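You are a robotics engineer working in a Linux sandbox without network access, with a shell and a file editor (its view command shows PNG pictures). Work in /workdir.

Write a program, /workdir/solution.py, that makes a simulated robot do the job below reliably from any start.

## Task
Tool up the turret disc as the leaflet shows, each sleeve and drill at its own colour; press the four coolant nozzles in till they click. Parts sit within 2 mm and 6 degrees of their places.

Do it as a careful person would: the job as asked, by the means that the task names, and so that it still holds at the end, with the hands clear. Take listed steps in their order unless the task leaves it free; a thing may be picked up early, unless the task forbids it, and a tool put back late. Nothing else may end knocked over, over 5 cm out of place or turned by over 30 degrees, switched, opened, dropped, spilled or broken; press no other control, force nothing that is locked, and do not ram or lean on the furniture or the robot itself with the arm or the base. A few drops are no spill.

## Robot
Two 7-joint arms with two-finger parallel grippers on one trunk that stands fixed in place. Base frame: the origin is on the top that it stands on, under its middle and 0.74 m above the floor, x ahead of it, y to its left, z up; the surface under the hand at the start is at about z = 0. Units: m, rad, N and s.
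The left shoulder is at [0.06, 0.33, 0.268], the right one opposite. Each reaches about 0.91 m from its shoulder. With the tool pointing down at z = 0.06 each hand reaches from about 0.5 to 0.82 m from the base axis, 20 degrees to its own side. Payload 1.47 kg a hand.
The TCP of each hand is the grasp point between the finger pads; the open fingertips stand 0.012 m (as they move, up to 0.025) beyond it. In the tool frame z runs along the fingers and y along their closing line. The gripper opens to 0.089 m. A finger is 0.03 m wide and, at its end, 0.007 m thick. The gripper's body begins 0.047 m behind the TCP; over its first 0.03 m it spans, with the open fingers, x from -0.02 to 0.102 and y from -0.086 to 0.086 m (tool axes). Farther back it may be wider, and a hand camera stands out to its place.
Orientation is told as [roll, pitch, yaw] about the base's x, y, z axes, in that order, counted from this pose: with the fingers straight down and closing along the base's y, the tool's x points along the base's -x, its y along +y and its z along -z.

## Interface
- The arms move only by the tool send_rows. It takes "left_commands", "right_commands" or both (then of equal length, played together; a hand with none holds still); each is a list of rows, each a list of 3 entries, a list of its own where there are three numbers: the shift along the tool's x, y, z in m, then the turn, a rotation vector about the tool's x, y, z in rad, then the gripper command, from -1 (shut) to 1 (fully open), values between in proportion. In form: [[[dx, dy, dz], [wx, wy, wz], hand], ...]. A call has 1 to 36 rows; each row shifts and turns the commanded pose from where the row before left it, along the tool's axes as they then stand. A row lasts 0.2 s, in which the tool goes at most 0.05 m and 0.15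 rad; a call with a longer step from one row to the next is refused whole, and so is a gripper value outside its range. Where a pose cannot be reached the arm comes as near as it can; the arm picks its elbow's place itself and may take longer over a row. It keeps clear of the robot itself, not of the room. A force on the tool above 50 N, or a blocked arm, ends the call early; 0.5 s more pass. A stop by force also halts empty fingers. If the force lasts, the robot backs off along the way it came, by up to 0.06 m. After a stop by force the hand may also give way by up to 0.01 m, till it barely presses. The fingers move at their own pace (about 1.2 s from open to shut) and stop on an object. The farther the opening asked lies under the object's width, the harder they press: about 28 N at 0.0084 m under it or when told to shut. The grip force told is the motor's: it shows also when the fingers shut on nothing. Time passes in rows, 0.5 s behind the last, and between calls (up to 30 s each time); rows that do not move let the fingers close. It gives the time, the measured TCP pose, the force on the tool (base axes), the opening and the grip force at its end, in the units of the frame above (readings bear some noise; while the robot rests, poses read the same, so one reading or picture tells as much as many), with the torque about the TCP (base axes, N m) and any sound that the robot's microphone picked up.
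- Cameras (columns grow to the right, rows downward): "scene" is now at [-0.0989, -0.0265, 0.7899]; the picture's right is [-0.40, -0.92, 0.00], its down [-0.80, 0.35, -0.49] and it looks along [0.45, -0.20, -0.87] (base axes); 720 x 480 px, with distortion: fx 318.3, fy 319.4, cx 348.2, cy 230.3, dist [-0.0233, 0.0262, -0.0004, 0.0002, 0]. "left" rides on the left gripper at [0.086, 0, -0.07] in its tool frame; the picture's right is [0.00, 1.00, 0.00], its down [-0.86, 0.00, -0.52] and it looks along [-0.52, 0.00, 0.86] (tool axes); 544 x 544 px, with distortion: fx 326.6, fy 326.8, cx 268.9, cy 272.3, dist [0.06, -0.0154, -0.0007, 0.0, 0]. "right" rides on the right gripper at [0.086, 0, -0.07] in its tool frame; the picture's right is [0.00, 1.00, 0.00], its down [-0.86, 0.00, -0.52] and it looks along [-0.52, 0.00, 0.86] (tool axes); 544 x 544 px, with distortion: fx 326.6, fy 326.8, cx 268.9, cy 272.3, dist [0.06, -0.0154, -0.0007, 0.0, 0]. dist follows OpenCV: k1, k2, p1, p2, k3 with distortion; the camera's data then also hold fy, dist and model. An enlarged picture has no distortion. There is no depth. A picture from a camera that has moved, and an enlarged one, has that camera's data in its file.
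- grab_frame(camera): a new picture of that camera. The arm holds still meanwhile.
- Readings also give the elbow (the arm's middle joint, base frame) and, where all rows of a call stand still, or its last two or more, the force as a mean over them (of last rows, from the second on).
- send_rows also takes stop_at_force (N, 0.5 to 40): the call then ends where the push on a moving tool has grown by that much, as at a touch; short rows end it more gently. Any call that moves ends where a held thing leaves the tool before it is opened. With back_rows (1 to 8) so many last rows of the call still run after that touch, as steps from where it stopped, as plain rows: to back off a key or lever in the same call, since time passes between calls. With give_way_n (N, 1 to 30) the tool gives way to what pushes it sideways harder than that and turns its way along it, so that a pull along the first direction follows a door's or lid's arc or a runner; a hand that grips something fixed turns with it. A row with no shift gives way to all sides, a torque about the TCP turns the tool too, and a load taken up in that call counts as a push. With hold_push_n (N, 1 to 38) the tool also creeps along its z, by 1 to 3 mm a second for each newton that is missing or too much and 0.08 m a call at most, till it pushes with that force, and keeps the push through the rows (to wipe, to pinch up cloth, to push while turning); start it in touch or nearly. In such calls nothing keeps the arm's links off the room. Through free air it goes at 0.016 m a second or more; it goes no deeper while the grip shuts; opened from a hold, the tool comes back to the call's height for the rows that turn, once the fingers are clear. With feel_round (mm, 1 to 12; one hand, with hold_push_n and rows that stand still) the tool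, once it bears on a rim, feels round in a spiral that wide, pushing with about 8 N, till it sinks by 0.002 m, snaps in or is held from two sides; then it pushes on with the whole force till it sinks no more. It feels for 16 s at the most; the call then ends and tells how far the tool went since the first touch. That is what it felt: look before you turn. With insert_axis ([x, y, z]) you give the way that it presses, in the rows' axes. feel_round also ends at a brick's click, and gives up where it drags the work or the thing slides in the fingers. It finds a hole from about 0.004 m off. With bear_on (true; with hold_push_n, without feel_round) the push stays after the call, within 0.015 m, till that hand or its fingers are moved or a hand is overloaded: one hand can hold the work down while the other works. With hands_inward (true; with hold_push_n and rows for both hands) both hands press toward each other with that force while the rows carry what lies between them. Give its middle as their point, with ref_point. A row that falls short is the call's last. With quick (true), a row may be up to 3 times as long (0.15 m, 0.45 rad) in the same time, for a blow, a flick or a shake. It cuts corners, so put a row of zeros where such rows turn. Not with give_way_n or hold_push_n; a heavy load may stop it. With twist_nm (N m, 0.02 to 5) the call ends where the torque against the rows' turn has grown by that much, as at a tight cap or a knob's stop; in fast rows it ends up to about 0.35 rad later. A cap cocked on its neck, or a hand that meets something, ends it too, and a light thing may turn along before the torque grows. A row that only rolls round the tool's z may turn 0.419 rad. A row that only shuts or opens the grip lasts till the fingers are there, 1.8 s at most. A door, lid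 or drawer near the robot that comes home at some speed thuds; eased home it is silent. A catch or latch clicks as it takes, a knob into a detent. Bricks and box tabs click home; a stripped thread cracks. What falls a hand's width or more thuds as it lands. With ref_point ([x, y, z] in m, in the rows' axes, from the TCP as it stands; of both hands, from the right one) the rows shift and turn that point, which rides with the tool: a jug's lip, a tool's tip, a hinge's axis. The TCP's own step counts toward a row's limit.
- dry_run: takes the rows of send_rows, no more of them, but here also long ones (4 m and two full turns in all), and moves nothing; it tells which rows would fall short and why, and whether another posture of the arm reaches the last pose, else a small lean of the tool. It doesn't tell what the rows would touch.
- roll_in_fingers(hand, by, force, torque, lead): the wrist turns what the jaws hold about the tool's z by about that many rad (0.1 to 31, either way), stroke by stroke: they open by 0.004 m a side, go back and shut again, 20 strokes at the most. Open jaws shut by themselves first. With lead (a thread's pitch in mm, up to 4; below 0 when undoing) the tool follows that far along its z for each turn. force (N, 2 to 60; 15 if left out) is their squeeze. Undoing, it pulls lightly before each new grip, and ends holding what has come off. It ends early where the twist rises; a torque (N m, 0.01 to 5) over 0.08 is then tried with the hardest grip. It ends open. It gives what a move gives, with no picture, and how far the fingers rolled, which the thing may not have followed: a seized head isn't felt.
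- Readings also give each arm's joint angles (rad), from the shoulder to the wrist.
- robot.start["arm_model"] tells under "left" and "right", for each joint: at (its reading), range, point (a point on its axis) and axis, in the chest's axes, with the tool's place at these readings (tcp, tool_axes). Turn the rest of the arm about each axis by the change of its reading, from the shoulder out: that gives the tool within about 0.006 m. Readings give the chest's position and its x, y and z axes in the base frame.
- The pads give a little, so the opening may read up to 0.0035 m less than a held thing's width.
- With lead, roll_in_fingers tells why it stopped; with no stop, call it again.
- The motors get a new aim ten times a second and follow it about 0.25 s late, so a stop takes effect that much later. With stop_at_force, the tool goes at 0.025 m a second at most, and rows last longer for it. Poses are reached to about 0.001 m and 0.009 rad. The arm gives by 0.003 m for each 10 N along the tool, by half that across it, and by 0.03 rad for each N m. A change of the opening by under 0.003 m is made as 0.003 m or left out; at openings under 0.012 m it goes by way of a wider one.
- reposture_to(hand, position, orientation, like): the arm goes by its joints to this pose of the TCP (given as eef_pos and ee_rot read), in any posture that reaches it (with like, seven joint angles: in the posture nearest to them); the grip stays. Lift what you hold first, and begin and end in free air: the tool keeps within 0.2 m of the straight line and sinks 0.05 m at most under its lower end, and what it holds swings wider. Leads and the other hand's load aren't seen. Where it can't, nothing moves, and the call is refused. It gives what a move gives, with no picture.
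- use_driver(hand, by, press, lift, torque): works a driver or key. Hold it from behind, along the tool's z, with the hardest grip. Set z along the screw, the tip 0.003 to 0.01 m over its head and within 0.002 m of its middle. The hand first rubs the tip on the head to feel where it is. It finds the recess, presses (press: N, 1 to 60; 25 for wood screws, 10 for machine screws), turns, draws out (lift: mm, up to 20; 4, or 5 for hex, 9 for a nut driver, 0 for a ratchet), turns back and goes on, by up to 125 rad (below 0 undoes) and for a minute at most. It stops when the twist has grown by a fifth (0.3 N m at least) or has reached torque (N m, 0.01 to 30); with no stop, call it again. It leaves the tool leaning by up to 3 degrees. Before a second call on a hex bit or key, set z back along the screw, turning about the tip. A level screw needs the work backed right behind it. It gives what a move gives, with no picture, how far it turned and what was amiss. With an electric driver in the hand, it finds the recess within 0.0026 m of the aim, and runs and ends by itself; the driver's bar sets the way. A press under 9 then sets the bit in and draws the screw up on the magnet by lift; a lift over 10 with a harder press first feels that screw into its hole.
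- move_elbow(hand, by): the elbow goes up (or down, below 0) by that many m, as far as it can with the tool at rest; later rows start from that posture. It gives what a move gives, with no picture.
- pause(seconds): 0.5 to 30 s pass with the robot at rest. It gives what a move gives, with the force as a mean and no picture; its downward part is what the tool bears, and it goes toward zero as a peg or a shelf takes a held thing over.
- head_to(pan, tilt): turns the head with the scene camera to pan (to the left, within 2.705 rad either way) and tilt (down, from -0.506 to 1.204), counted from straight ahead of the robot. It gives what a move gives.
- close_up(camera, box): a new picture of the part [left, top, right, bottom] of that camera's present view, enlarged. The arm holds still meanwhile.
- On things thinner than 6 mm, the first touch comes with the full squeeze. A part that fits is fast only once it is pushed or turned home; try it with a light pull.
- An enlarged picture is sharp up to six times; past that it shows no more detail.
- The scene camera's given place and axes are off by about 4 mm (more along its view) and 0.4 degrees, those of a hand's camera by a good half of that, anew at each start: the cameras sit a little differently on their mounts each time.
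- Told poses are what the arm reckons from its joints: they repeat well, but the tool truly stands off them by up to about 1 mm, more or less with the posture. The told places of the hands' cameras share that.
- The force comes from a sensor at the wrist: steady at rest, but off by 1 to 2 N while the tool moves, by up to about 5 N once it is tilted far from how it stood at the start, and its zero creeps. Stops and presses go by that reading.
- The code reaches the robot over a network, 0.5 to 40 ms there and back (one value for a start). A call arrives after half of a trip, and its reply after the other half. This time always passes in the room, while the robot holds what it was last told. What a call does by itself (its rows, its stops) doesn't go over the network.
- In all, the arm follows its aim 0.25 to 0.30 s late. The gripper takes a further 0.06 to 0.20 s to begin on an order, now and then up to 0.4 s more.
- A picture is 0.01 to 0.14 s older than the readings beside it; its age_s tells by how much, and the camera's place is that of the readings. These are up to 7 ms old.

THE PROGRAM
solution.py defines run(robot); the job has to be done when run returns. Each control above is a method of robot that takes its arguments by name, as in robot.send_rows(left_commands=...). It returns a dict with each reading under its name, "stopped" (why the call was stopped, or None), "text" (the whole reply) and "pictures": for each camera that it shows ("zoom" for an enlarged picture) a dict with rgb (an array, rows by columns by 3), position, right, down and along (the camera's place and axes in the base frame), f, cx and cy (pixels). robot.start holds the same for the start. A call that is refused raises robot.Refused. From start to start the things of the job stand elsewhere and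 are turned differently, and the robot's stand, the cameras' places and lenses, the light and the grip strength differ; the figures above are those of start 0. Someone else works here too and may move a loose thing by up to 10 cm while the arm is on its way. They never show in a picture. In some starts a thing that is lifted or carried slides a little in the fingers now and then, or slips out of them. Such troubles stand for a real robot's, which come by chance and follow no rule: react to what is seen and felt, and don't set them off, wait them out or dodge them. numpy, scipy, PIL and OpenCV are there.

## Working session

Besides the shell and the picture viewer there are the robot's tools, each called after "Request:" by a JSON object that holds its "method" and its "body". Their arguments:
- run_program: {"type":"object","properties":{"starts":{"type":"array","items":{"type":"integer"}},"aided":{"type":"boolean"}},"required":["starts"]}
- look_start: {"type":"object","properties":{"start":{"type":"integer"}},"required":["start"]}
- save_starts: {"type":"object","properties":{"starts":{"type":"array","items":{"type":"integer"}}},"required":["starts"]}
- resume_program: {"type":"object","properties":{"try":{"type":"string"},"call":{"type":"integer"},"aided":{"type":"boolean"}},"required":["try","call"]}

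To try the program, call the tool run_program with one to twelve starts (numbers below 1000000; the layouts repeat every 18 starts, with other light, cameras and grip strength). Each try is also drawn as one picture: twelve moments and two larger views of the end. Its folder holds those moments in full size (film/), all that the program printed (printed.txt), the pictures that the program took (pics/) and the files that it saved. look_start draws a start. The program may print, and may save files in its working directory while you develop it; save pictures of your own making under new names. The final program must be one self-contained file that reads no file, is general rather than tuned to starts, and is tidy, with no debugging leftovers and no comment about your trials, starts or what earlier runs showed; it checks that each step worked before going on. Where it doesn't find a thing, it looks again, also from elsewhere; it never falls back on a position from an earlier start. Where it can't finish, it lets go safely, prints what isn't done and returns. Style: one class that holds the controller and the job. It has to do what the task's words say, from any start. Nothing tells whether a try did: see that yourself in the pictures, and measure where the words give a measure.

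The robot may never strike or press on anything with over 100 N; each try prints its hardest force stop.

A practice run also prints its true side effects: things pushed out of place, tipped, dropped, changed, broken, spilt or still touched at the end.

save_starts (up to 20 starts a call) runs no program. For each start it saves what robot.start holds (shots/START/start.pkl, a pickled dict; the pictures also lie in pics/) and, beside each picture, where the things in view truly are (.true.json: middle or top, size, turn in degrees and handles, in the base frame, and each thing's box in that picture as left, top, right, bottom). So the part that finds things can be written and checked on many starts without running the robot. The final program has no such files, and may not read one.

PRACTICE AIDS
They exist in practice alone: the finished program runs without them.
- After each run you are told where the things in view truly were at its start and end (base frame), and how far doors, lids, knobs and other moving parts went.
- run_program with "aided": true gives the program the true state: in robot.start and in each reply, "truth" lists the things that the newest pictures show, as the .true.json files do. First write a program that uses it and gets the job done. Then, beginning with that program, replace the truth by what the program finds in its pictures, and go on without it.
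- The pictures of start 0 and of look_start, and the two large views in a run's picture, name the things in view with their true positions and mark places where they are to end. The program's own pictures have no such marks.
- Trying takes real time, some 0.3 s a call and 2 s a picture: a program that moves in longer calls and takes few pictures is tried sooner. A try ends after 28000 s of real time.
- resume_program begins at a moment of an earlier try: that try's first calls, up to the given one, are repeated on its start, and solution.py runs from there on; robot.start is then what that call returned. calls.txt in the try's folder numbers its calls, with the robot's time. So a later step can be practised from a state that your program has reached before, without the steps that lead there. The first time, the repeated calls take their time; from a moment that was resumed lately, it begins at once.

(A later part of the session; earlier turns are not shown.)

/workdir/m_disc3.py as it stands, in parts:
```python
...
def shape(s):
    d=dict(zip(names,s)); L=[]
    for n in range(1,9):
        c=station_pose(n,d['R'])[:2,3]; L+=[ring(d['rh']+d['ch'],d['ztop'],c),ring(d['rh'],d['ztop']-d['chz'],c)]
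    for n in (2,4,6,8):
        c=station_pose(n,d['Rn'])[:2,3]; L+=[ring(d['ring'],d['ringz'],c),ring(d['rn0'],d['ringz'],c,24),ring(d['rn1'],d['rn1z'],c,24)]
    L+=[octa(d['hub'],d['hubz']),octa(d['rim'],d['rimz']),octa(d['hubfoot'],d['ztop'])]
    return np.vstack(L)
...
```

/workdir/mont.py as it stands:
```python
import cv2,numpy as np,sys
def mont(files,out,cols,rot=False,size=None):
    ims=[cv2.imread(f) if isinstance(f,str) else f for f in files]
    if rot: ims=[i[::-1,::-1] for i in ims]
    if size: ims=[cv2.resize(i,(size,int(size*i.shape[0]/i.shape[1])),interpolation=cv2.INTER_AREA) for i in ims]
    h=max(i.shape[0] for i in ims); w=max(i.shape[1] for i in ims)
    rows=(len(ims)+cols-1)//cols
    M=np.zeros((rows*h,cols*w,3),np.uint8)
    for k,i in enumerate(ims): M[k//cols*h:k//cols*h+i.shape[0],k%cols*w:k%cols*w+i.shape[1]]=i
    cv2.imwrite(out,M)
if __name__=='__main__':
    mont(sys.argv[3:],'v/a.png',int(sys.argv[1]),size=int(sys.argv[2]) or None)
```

```bash
cd /workdir && for s in 5 9; do echo == $s; grep -h "=====\|DROP\|LOST\|TROUBLE\|confirmed\|real time" runs/029_start$s/log.txt | grep -v slipped | cut -c1-130 | sed -e 's/ tool \[.*//' | awk '!(/boring holder|confirmed/ && NR>26 && NR<56)' | head -60; done; sed -n 95,114p runs/029_start0/replies.txt | cut -c1-330
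```

```text
== 5
[81s c46 v14] ===== nozzle right to disc [-0.8   0.41  0.05  5.3  -0.    0.  ] [ 0.42  0.36  0.11  5.08 -0.    0.  ] 0
[94s c56 v15] DROP nozzle
[145s c77 v23] confirmed 0.38 0.78 [ 0.343 -0.618  0.032 -0.214 -0.614 -1.647] 0.84
[145s c78 v23] ===== nozzle right to rack [-0.79  0.4   0.06  2.74  0.58 -0.  ] [-0.81  0.42  0.06  2.69 -0.   -0.  ] 0
[213s c119 v36] confirmed 0.37 0.77 [ 0.344 -0.619  0.028  0.001 -0.001 -1.26 ] 1.0
[213s c120 v36] ===== nozzle right to disc [-0.8   0.41  0.06  5.37  0.    0.  ] [ 0.42  0.36  0.11  5.08 -0.    0.  ] 0
[244s c144 v40] ===== stopper right to disc [-0.37  0.35  0.07  3.32 -0.    0.  ] [ 0.28  0.4   0.1   2.87 -0.    0.  ] 0
[260s c154 v41] DROP stopper
[323s c177 v51] confirmed 0.48 0.92 [ 0.38  -0.463  0.053  0.329 -0.764  0.685] 0.69
[323s c178 v51] ===== stopper right to orange carrier [-0.38  0.35  0.08  4.29 -0.02 -0.  ] [-0.36  0.37  0.07  3.31 -0.84 -0.  ] 
[391s c218 v64] confirmed 0.33 0.78 [ 0.388 -0.457  0.041 -0.001  0.002 -0.194] 1.0
[391s c219 v64] ===== stopper right to disc [-0.37  0.35  0.07  3.45  0.   -0.  ] [ 0.28  0.4   0.1   2.87 -0.    0.  ] 0
[432s c252 v69] ===== gold holder right to disc [0.76 0.41 0.07 3.72 0.   0.  ] [0.61 0.35 0.1  4.11 0.   0.  ] 0
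[451s c262 v70] DROP gold holder
[509s c280 v77] confirmed 0.18 0.64 [ 0.365 -0.052  0.064  0.333  0.14   1.321] 0.94
[509s c280 v77] LOST neither hand can move the gold holder
[509s c281 v77] ===== boring holder right to disc [ 0.64  0.45  0.08  3.84 -0.   -0.  ] [ 0.46  0.4   0.11  3.47  0.   -0.  ] 0
[536s c288 v78] TROUBLE the fingers did not get hold of the boring holder
[594s c306 v85] confirmed 0.18 0.59 [ 0.417 -0.062  0.04  -0.002 -0.002  1.355] 1.0
[594s c307 v85] ===== boring holder right to disc [ 0.64  0.45  0.08  3.33 -0.    0.  ] [ 0.46  0.4   0.11  2.95  0.   -0.  ] 0
[614s c314 v86] TROUBLE the fingers did not get hold of the boring holder
[672s c332 v93] confirmed 0.33 0.78 [ 0.417 -0.062  0.04  -0.003 -0.001  1.349] 1.0
[672s c333 v93] ===== boring holder right to disc [0.64 0.45 0.08 4.37 0.   0.  ] [ 0.46  0.4   0.11  4.    0.   -0.  ] 0
[692s c340 v94] TROUBLE the fingers did not get hold of the boring holder
[752s c358 v101] confirmed 0.22 0.63 [ 0.417 -0.062  0.041 -0.003  0.002  1.347] 1.0
[752s c359 v101] ===== boring holder right to disc [ 0.64  0.45  0.08  1.23 -0.    0.  ] [ 0.46  0.4   0.11  0.86 -0.    0.  ] 0
[1544s c626 v181] ===== boring holder right to disc [0.65 0.45 0.08 0.7  0.1  0.  ] [0.46 0.4  0.11 0.33 0.1  0.  ] 0
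[1570s c634 v182] TROUBLE the fingers did not get hold of the boring holder
[1573s c635 v182] LOST the boring holder could not be mounted
[1573s c636 v182] ===== boring holder right to disc [0.9  0.38 0.08 2.01 0.   0.  ] [ 0.12  0.36  0.11  0.66 -0.    0.  ] 0
[1587s c646 v183] DROP boring holder
[1812s c691 v199] confirmed 0.31 0.75 [ 0.418 -0.062  0.04  -0.004 -0.002  1.351] 1.0
[1812s c692 v199] ===== boring holder right to disc [ 0.64  0.45  0.08  3.85 -0.    0.  ] [ 0.12  0.36  0.11  2.24 -0.   -0.  ] 0
[1830s c699 v200] TROUBLE the fingers did not get hold of the boring holder
[1860s c717 v207] confirmed 0.33 0.78 [ 0.417 -0.061  0.04  -0.002 -0.002  1.343] 1.0
[1860s c718 v207] ===== boring holder right to disc [0.64 0.45 0.08 3.32 0.   0.  ] [ 0.12  0.36  0.11  1.71 -0.   -0.  ] 0
[1893s c735 v211] ===== blue sleeve right to disc [-0.69  0.38  0.05  1.   -0.    0.  ] [ 0.13  0.36  0.13  1.19 -0.    0.  ] 0
[1909s c745 v212] DROP blue sleeve
[1973s c768 v222] confirmed 0.22 0.6 [ 0.345 -0.569  0.041 -0.185 -0.773  0.273] 0.7
[1973s c769 v222] ===== blue sleeve right to rack [-0.71  0.37  0.06  3.76  0.58 -0.  ] [-0.67  0.39  0.06  3.6  -0.21  0.  ] 0.00
[2063s c806 v235] confirmed 0.19 0.6 [ 0.354 -0.57   0.029 -0.005  0.024  0.225] 1.0
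[2063s c807 v235] ===== blue sleeve right to disc [-0.68  0.38  0.05  4.15 -0.    0.  ] [ 0.13  0.36  0.13  4.33  0.   -0.  ] 0
[2087s c824 v239] ===== blue drill right to disc [ 1.06  0.55  0.1   5.45 -0.   -0.  ] [ 0.12  0.36  0.18  5.38 -0.    0.  ] 0
[2104s c834 v240] DROP blue drill
[2147s c861 v250] confirmed 0.24 0.77 [ 0.331  0.15   0.014  0.    -0.003 -1.338] 1.0
[2147s c862 v250] ===== blue drill right to disc [ 1.06  0.55  0.11  5.21 -0.   -0.  ] [ 0.12  0.36  0.18  5.38 -0.    0.  ] 0
[2180s c881 v254] real time 3524.019950389862 cpu 1443.802086864
== 9
[77s c45 v14] ===== nozzle right to disc [-1.02  0.38  0.05  5.34 -0.    0.  ] [0.53 0.29 0.1  5.49 0.   0.  ] 0
[90s c55 v15] DROP nozzle
[120s c73 v22] confirmed 0.23 0.61 [ 0.27  -0.651  0.036  0.004  0.004 -1.441] 1.0
[120s c74 v22] ===== nozzle right to disc [-0.99  0.38  0.06  4.71  0.   -0.  ] [0.53 0.29 0.1  4.96 0.   0.  ] 0
[158s c104 v27] ===== stopper right to disc [-0.42  0.32  0.07  3.44 -0.    0.  ] [ 0.28  0.4   0.1   2.86  0.   -0.  ] 0
[173s c114 v28] DROP stopper
[233s c137 v38] confirmed 0.41 0.89 [ 0.349 -0.458  0.04   0.     0.001 -1.935] 1.0
[233s c138 v38] ===== stopper right to disc [-0.42  0.32  0.07  3.39  0.    0.  ] [ 0.28  0.4   0.1   2.86  0.   -0.  ] 0
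[281s c178 v43] ===== gold holder right to disc [ 0.85  0.44  0.07  0.82 -0.    0.  ] [0.61 0.35 0.1  0.96 0.   0.  ] 0
[294s c188 v44] DROP gold holder
[610s c248 v64] confirmed 0.15 0.57 [ 0.287  0.148  0.024  1.487 -2.761  0.014] -1.0
[610s c248 v64] LOST neither hand can move the gold holder
[610s c249 v64] ===== boring holder right to disc [ 0.77  0.49  0.08  4.05  0.   -0.  ] [ 0.66  0.29  0.11  4.83 -0.   -0.  ] 0
[641s c259 v65] DROP boring holder
[702s c282 v75] confirmed 0.12 0.57 [ 0.409 -0.068  0.036  2.509 -1.884 -0.003] -1.0
[805s c300 v81] confirmed 0.18 0.69 [ 0.408 -0.068  0.035  2.504 -1.895 -0.003] -1.0
[805s c300 v81] LOST neither hand can move the boring holder
[805s c301 v81] ===== boring holder right to disc [ 0.96  0.4   0.08  5.43 -0.   -0.  ] [0.2  0.23 0.11 2.15 0.   0.  ] 0
[830s c311 v82] DROP boring holder
[891s c330 v89] confirmed 0.27 0.69 [0.306 0.014 0.06  0.482 1.202 2.084] 0.51
[891s c331 v89] ===== boring holder right to gold carrier [ 0.94  0.46  0.09  2.99 -0.41  0.02] [ 0.95  0.4   0.08  5.44  0.63 -0.
[992s c369 v100] confirmed 0.34 0.8 [ 0.287 -0.005  0.04   0.     0.004 -1.466] 1.0
[992s c370 v100] ===== boring holder right to disc [0.96 0.4  0.08 5.43 0.   0.  ] [ 0.2   0.23  0.11  5.29 -0.   -0.  ] 0
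[1024s c387 v104] ===== red sleeve right to disc [-0.7   0.4   0.05  3.97  0.    0.  ] [0.2  0.23 0.13 3.73 0.   0.  ] 0
[1039s c397 v105] DROP red sleeve
[1073s c420 v115] confirmed 0.4 0.84 [ 0.356 -0.577  0.05   0.001  0.001 -1.439] 1.0
[1073s c421 v115] ===== red sleeve right to disc [-0.7   0.39  0.08  4.05  0.   -0.  ] [0.2  0.23 0.13 4.25 0.   0.  ] 0
[1099s c438 v119] ===== red drill right to disc [ 0.92  0.6   0.08  2.59 -0.   -0.  ] [0.2  0.23 0.15 2.68 0.   0.  ] 0
[1114s c448 v120] DROP red drill
[1177s c474 v130] LOST neither hand can move the red drill
[1190s c477 v130] real time 2018.0651228427887 cpu 774.679199504
129 send_rows right {'right_commands': 8} 259.4 [0.5138, 0.0158, 0.0899] [0.0, 0.742, -2.619] F [-0.2, -0.3, 0.3] w 0.0147 27.6 j [-2.337, -0.408, 2.927, 1.993, -2.609, -0.01, 2.73] None []
130 dry_run right {'right_commands': 35} None None None F None w None None j None None ['right hand would fall short: row 23, 24, 25, 26, 27, 28, 29, 30, 31, 32, 33, 34, 35 (row 23: joint 1, 6 at its end (1 is at the shoulder); short by 0.026 m and 0.087 rad; another posture of the arm reaches the last pose)']
131 dry_run right {'right_commands': 35} None None None F None w None None j None None ['right hand would fall short: row 23, 24, 25, 26, 27, 28, 29, 30, 31, 32, 33, 34, 35 (row 23: joint 1, 6 at its end (1 is at the shoulder); short by 0.008 m and 0.035 rad; another posture of the arm reaches the last pose)']
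132 dry_run right {'right_commands': 35} None None None F None w None None j None None ['right hand would fall short: row 22, 23, 24, 25, 26, 27, 28, 29, 30, 31, 32, 33, 34, 35 (row 22: joint 1, 6 at its end (1 is at the shoulder); short by 0.028 m and 0.087 rad; another posture of the arm reaches the last pose)']
133 dry_run right {'right_commands': 35} None None None F None w None None j None None ['right hand would fall short: row 22, 23, 24, 25, 26, 27, 28, 29, 30, 31, 32, 33, 34, 35 (row 22: joint 1, 6 at its end (1 is at the shoulder); short by 0.008 m and 0.035 rad; another posture of the arm reaches the last pose)']
134 send_rows right {'right_commands': 7} 261.8 [0.5142, 0.0155, 0.1608] [-0.002, 0.742, -2.619] F [0.0, -0.2, 0.0] w 0.0147 27.8 j [-1.97, -0.339, 2.489, 1.95, -2.463, -0.215, 2.63] None []
135 dry_run right {'right_commands': 34} None None None F None w None None j None None ['right hand would fall short: row 21, 22, 23, 24, 25, 26, 27, 28, 29, 30, 31, 32, 33, 34 (row 21: joint 1, 6 at its end (1 is at the shoulder); short by 0.026 m and 0.087 rad; another posture of the arm reaches the last pose)']
136 dry_run right {'right_commands': 34} None None None F None w None None j None None ['right hand would fall short: row 22, 23, 24, 25, 26, 27, 28, 29, 30, 31, 32, 33, 34 (row 22: joint 1, 6 at its end (1 is at the shoulder); short by 0.017 m and 0.052 rad; another posture of the arm reaches the last pose)']
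137 dry_run right {'right_commands': 34} None None None F None w None None j None None ['right hand would fall short: row 20, 21, 22, 23, 24, 25, 26, 27, 28, 29, 30, 31, 32, 33, 34 (row 20: joint 1, 6 at its end (1 is at the shoulder); short by 0.006 m and 0.017 rad; another posture of the arm reaches the last pose)']
138 dry_run right {'right_commands': 34} None None None F None w None None j None None ['right hand would fall short: row 22, 23, 24, 25, 26, 27, 28, 29, 30, 31, 32, 33, 34 (row 22: joint 1, 6, 7 at its end (1 is at the shoulder); short by 0.022 m and 0.105 rad; another posture of the arm reaches the last pose)']
139 dry_run right {'right_commands': 34} None None None F None w None None j None None ['right hand would fall short: row 16, 17, 18, 19, 20, 21, 22, 23, 24, 25, 26, 27, 28, 29, 30, 31, 32, 33, 34 (row 16: joint 6, 7 at its end (1 is at the shoulder); short by 0.022 m and 0.105 rad; another posture of the arm reaches the last po
140 dry_run right {'right_commands': 34} None None None F None w None None j None None ['right hand would fall short: row 25, 26, 27, 28, 29, 30, 31, 32, 33, 34 (row 25: joint 1, 6 at its end (1 is at the shoulder); short by 0.008 m and 0.017 rad; another posture of the arm reaches the last pose)']
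141 dry_run right {'right_commands': 5} None None None F None w None None j None None ['every row is in reach']
142 dry_run right {'right_commands': 4} None None None F None w None None j None None ['every row is in reach']
143 send_rows right {'right_commands': 6} 266.6 [0.514, 0.0146, 0.0906] [-0.004, 0.73, -2.621] F [-0.2, -0.4, 0.6] w 0.0147 27.4 j [-2.4, -0.401, 2.971, 2.004, -2.498, -0.016, 2.59] None []
144 send_rows right {'right_commands': 16, 'stop_at_force': 3} 270.4 [0.5144, 0.0152, 0.0307] [-0.004, 0.73, -2.621] F [-0.2, -0.5, 0.9] w 0.0147 28.2 j [-2.452, -0.532, 3.072, 1.981, -2.724, 0.105, 2.833] stopped in row 16 (right hand): the force on the tool changed by as much as was asked; the commanded pose now lies on the ro
145 send_rows right {'right_commands': 1} 271.6 [0.514, 0.0144, 0.0309] [-0.004, 0.73, -2.621] F [-0.1, -0.5, 0.7] w 0.0269 0.1 j [-2.454, -0.531, 3.074, 1.984, -2.728, 0.106, 2.833] None []
146 send_rows right {'right_commands': 5} 273.1 [0.5132, 0.0148, 0.0909] [-0.004, 0.73, -2.621] F [-0.1, -0.4, 0.6] w 0.0269 0.1 j [-2.325, -0.412, 2.909, 1.984, -2.602, -0.033, 2.726] None []
147 send_rows right {'right_commands': 8} 275.3 [0.4971, 0.0037, 0.35] [-0.003, 0.731, -2.621] F [-0.1, -0.5, 0.7] w 0.0269 0.0 j [-1.37, -0.483, 1.59, 1.613, -2.365, -0.843, 2.7] None []
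148 send_rows right {'right_commands': 7} 277.3 [0.3955, -0.0751, 0.4107] [0.0, 0.12, -2.618] F [0.3, -0.3, 0.1] w 0.0269 0.1 j [-2.016, -0.394, 2.358, 1.079, -2.852, -1.648, 3.058] None ['right hand out of reach, approached as far as the arm can: row 6 (row 6: joint 6, 7 at its end (1 is at the shoulder); short by 0.023 m and 0
```

```bash
cd /workdir && ls runs/029_start9/search_1*.jpg; python3 - <<'E'
from mont import *
ims=[]
for f in ['029_start2/search_067','029_start2/search_080','029_start5/search_077','029_start9/search_064','029_start9/search_130']:
    im=cv2.imread(f'runs/{f}.jpg'); w=im.shape[0]
    ims+=[im[:,:w],im[:,2*w:3*w],im[:,3*w:]]
mont(ims,'v/a.png',5,size=310) if 0 else mont([ims[i*3+k] for k in range(3) for i in range(5)],'v/a.png',5,size=310)
E
grep "confirmed\|spotted" runs/029_start9/log.txt | tail -3;  grep -A4 "=====" runs/029_start5/log.txt | grep -A3 "c281\|c307" | cut -c1-150
```

```text
runs/029_start9/search_100.jpg
runs/029_start9/search_115.jpg
runs/029_start9/search_130.jpg
[1073s c420 v115] confirmed 0.4 0.84 [ 0.356 -0.577  0.05   0.001  0.001 -1.439] 1.0
[1140s c468 v128] spotted red drill [0.424 0.169 0.05 ] 0.44 0.81 [ 0.417  0.167  0.039  0.447 -1.617  1.065]
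[1177s c474 v130] confirmed 0.28 0.71 [ 0.417  0.167  0.04   0.454 -1.641  1.056] -0.03
[509s c281 v77] ===== boring holder right to disc [ 0.64  0.45  0.08  3.84 -0.   -0.  ] [ 0.46  0.4   0.11  3.47  0.   -0.  ] 0
[531s c284 v78] fit gold carrier 545 0.84 [ 0.21 -0.03  0.7   2.99  1.31  1.17]
[531s c284 v78] fit boring holder 422 0.87 [ 0.05 -0.1   0.    0.    0.01 -2.1 ]
[534s c286 v78] down stopped in row 2 (right hand): the force on the tool changed by as much as was asked; the commanded pose now lies on the row's li
--
[594s c307 v85] ===== boring holder right to disc [ 0.64  0.45  0.08  3.33 -0.    0.  ] [ 0.46  0.4   0.11  2.95  0.   -0.  ] 0
[609s c310 v86] fit gold carrier 552 0.78 [-0.08  0.12  0.86 -1.72  0.2  -0.88]
[609s c310 v86] fit boring holder 430 0.84 [ -0.     0.07   0.     0.     0.01 -12.31]
[612s c312 v86] down stopped in row 3 (right hand): the force on the tool changed by as much as was asked; the commanded pose now lies on the row's li
```

View /workdir/v/a.png

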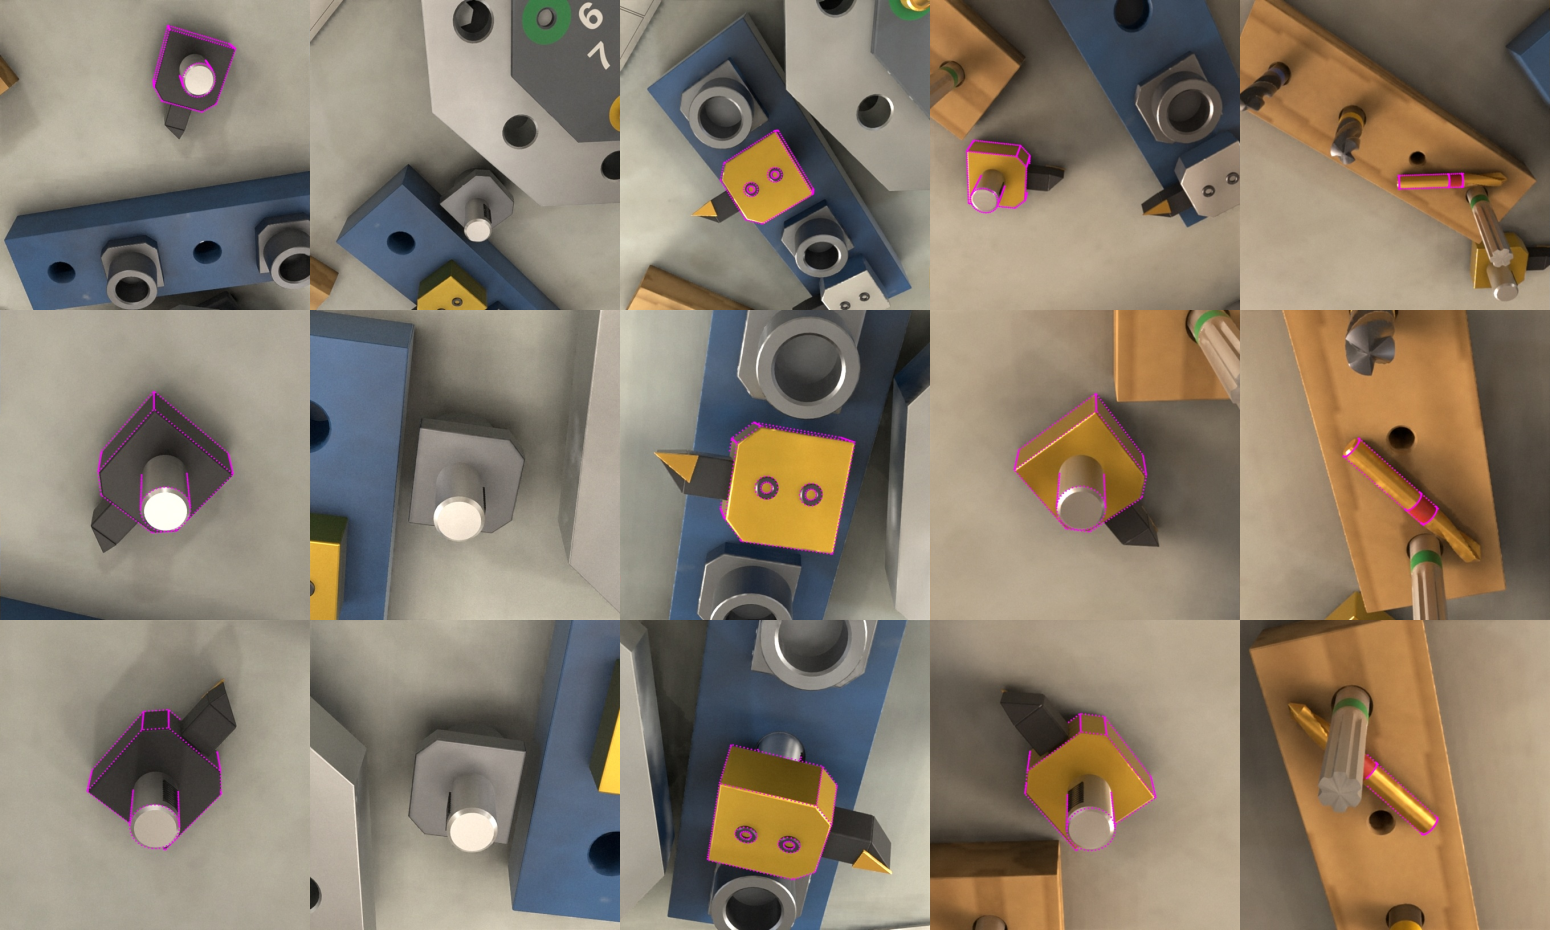

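```bash
cd /workdir && cp job.py job_v7.py && grep -n "shape.width\|jaw_gap\|self.stretch\|self.strain\|pad_height\|shortfall" job.py | cut -c1-150
```

```text
427:        tips = moved(inverse(in_hand), (0, 0, fingertip(part.shape.width)))[2]
465:            if max(map(self.stretch, poses)) < 0.648 and self.clearance(poses, points, without) >= need:
853:        return (0.25 < place[3] < 2 * PI - 0.25 and place[1] > 0.18 and self.stretch(goal) < 0.635
984:        pitch = 0.001 if part.shape.width < 0.02 else 0.002
1111:    def jaw_gap(part):
1112:        return part.shape.width + (0.007 if part.name in BIT_ENDS else 0.012)
1120:    def pad_height(part, grasp):
1122:        tip = fingertip(part.shape.width)
1125:    def shortfall(self, part, grasp):
1127:        return max(part.shape.sunk - part.shape.stem + 0.0015 - self.pad_height(part, grasp), 0)
1141:                    group.append((frame(tips - axes[:, 2] * fingertip(shape.width), axes),
1158:                grasp = frame((0, 0, height) - axes @ (across, 0, fingertip(shape.width) - deep), axes)
1159:                on_base = part.name == "boring holder" and self.pad_height(part, grasp) < BORE_FLOOR + 0.0015
1167:        stretches = [self.stretch(other, hand) for other in (pose, raised(pose, 0.07), backed(pose, 0.07))]
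1176:        strain = self.strain(pose, hand)
1186:        points = np.vstack([self.outline(self.jaw_gap(part)), self.outline(part.shape.width)])
1191:                short = self.shortfall(part, grasp) * (fixture is not self.table)
1223:            poses = next(self.routes(start, self.polar(backed(take, hover)), self.outline(self.jaw_gap(part))), None)
1228:        carried = self.outline(part.shape.width, part, inverse(grasp))
1272:                                  np.round(self.polar(fixture.pose @ place @ grasp), 2), round(self.shortfall(part, grasp), 4))
1297:        self.opening[self.hand] = self.jaw_gap(part)
1304:        near = backed(take, fingertip(shape.width) - moved(inverse(grasp), shape.corners)[:, 2].min() + 0.004)
1313:        if stopped or abs(self.width() - shape.width) > 0.005:
1314:            self.set_opening(self.jaw_gap(part))
1355:                    self.set_opening(self.jaw_gap(part))
1374:        view = self.look(self.around(expected, shape.width / 2 + 0.012, -shape.stem - slack, shape.top))
1375:        pivot = view.tool @ upright(z=fingertip(shape.width) - 0.005)
1435:        if part and ("left the tool" in str(stopped) or self.width() < part.shape.width - 0.005):
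1493:            seat[2, 3] = (fixture.pose @ part.slot)[2, 3] + self.shortfall(part, grasp)
1494:        if self.awkwardness(raised(seat @ grasp, 0.003), self.hand, part, self.outline(shape.width)) == np.inf:
1516:        self.set_opening(self.jaw_gap(part))
1545:                self.opening[self.hand] = self.jaw_gap(part)
1578:            self.opening[self.hand], part.on = self.jaw_gap(part), disc
1622:        self.set_opening(self.jaw_gap(self.held))
```

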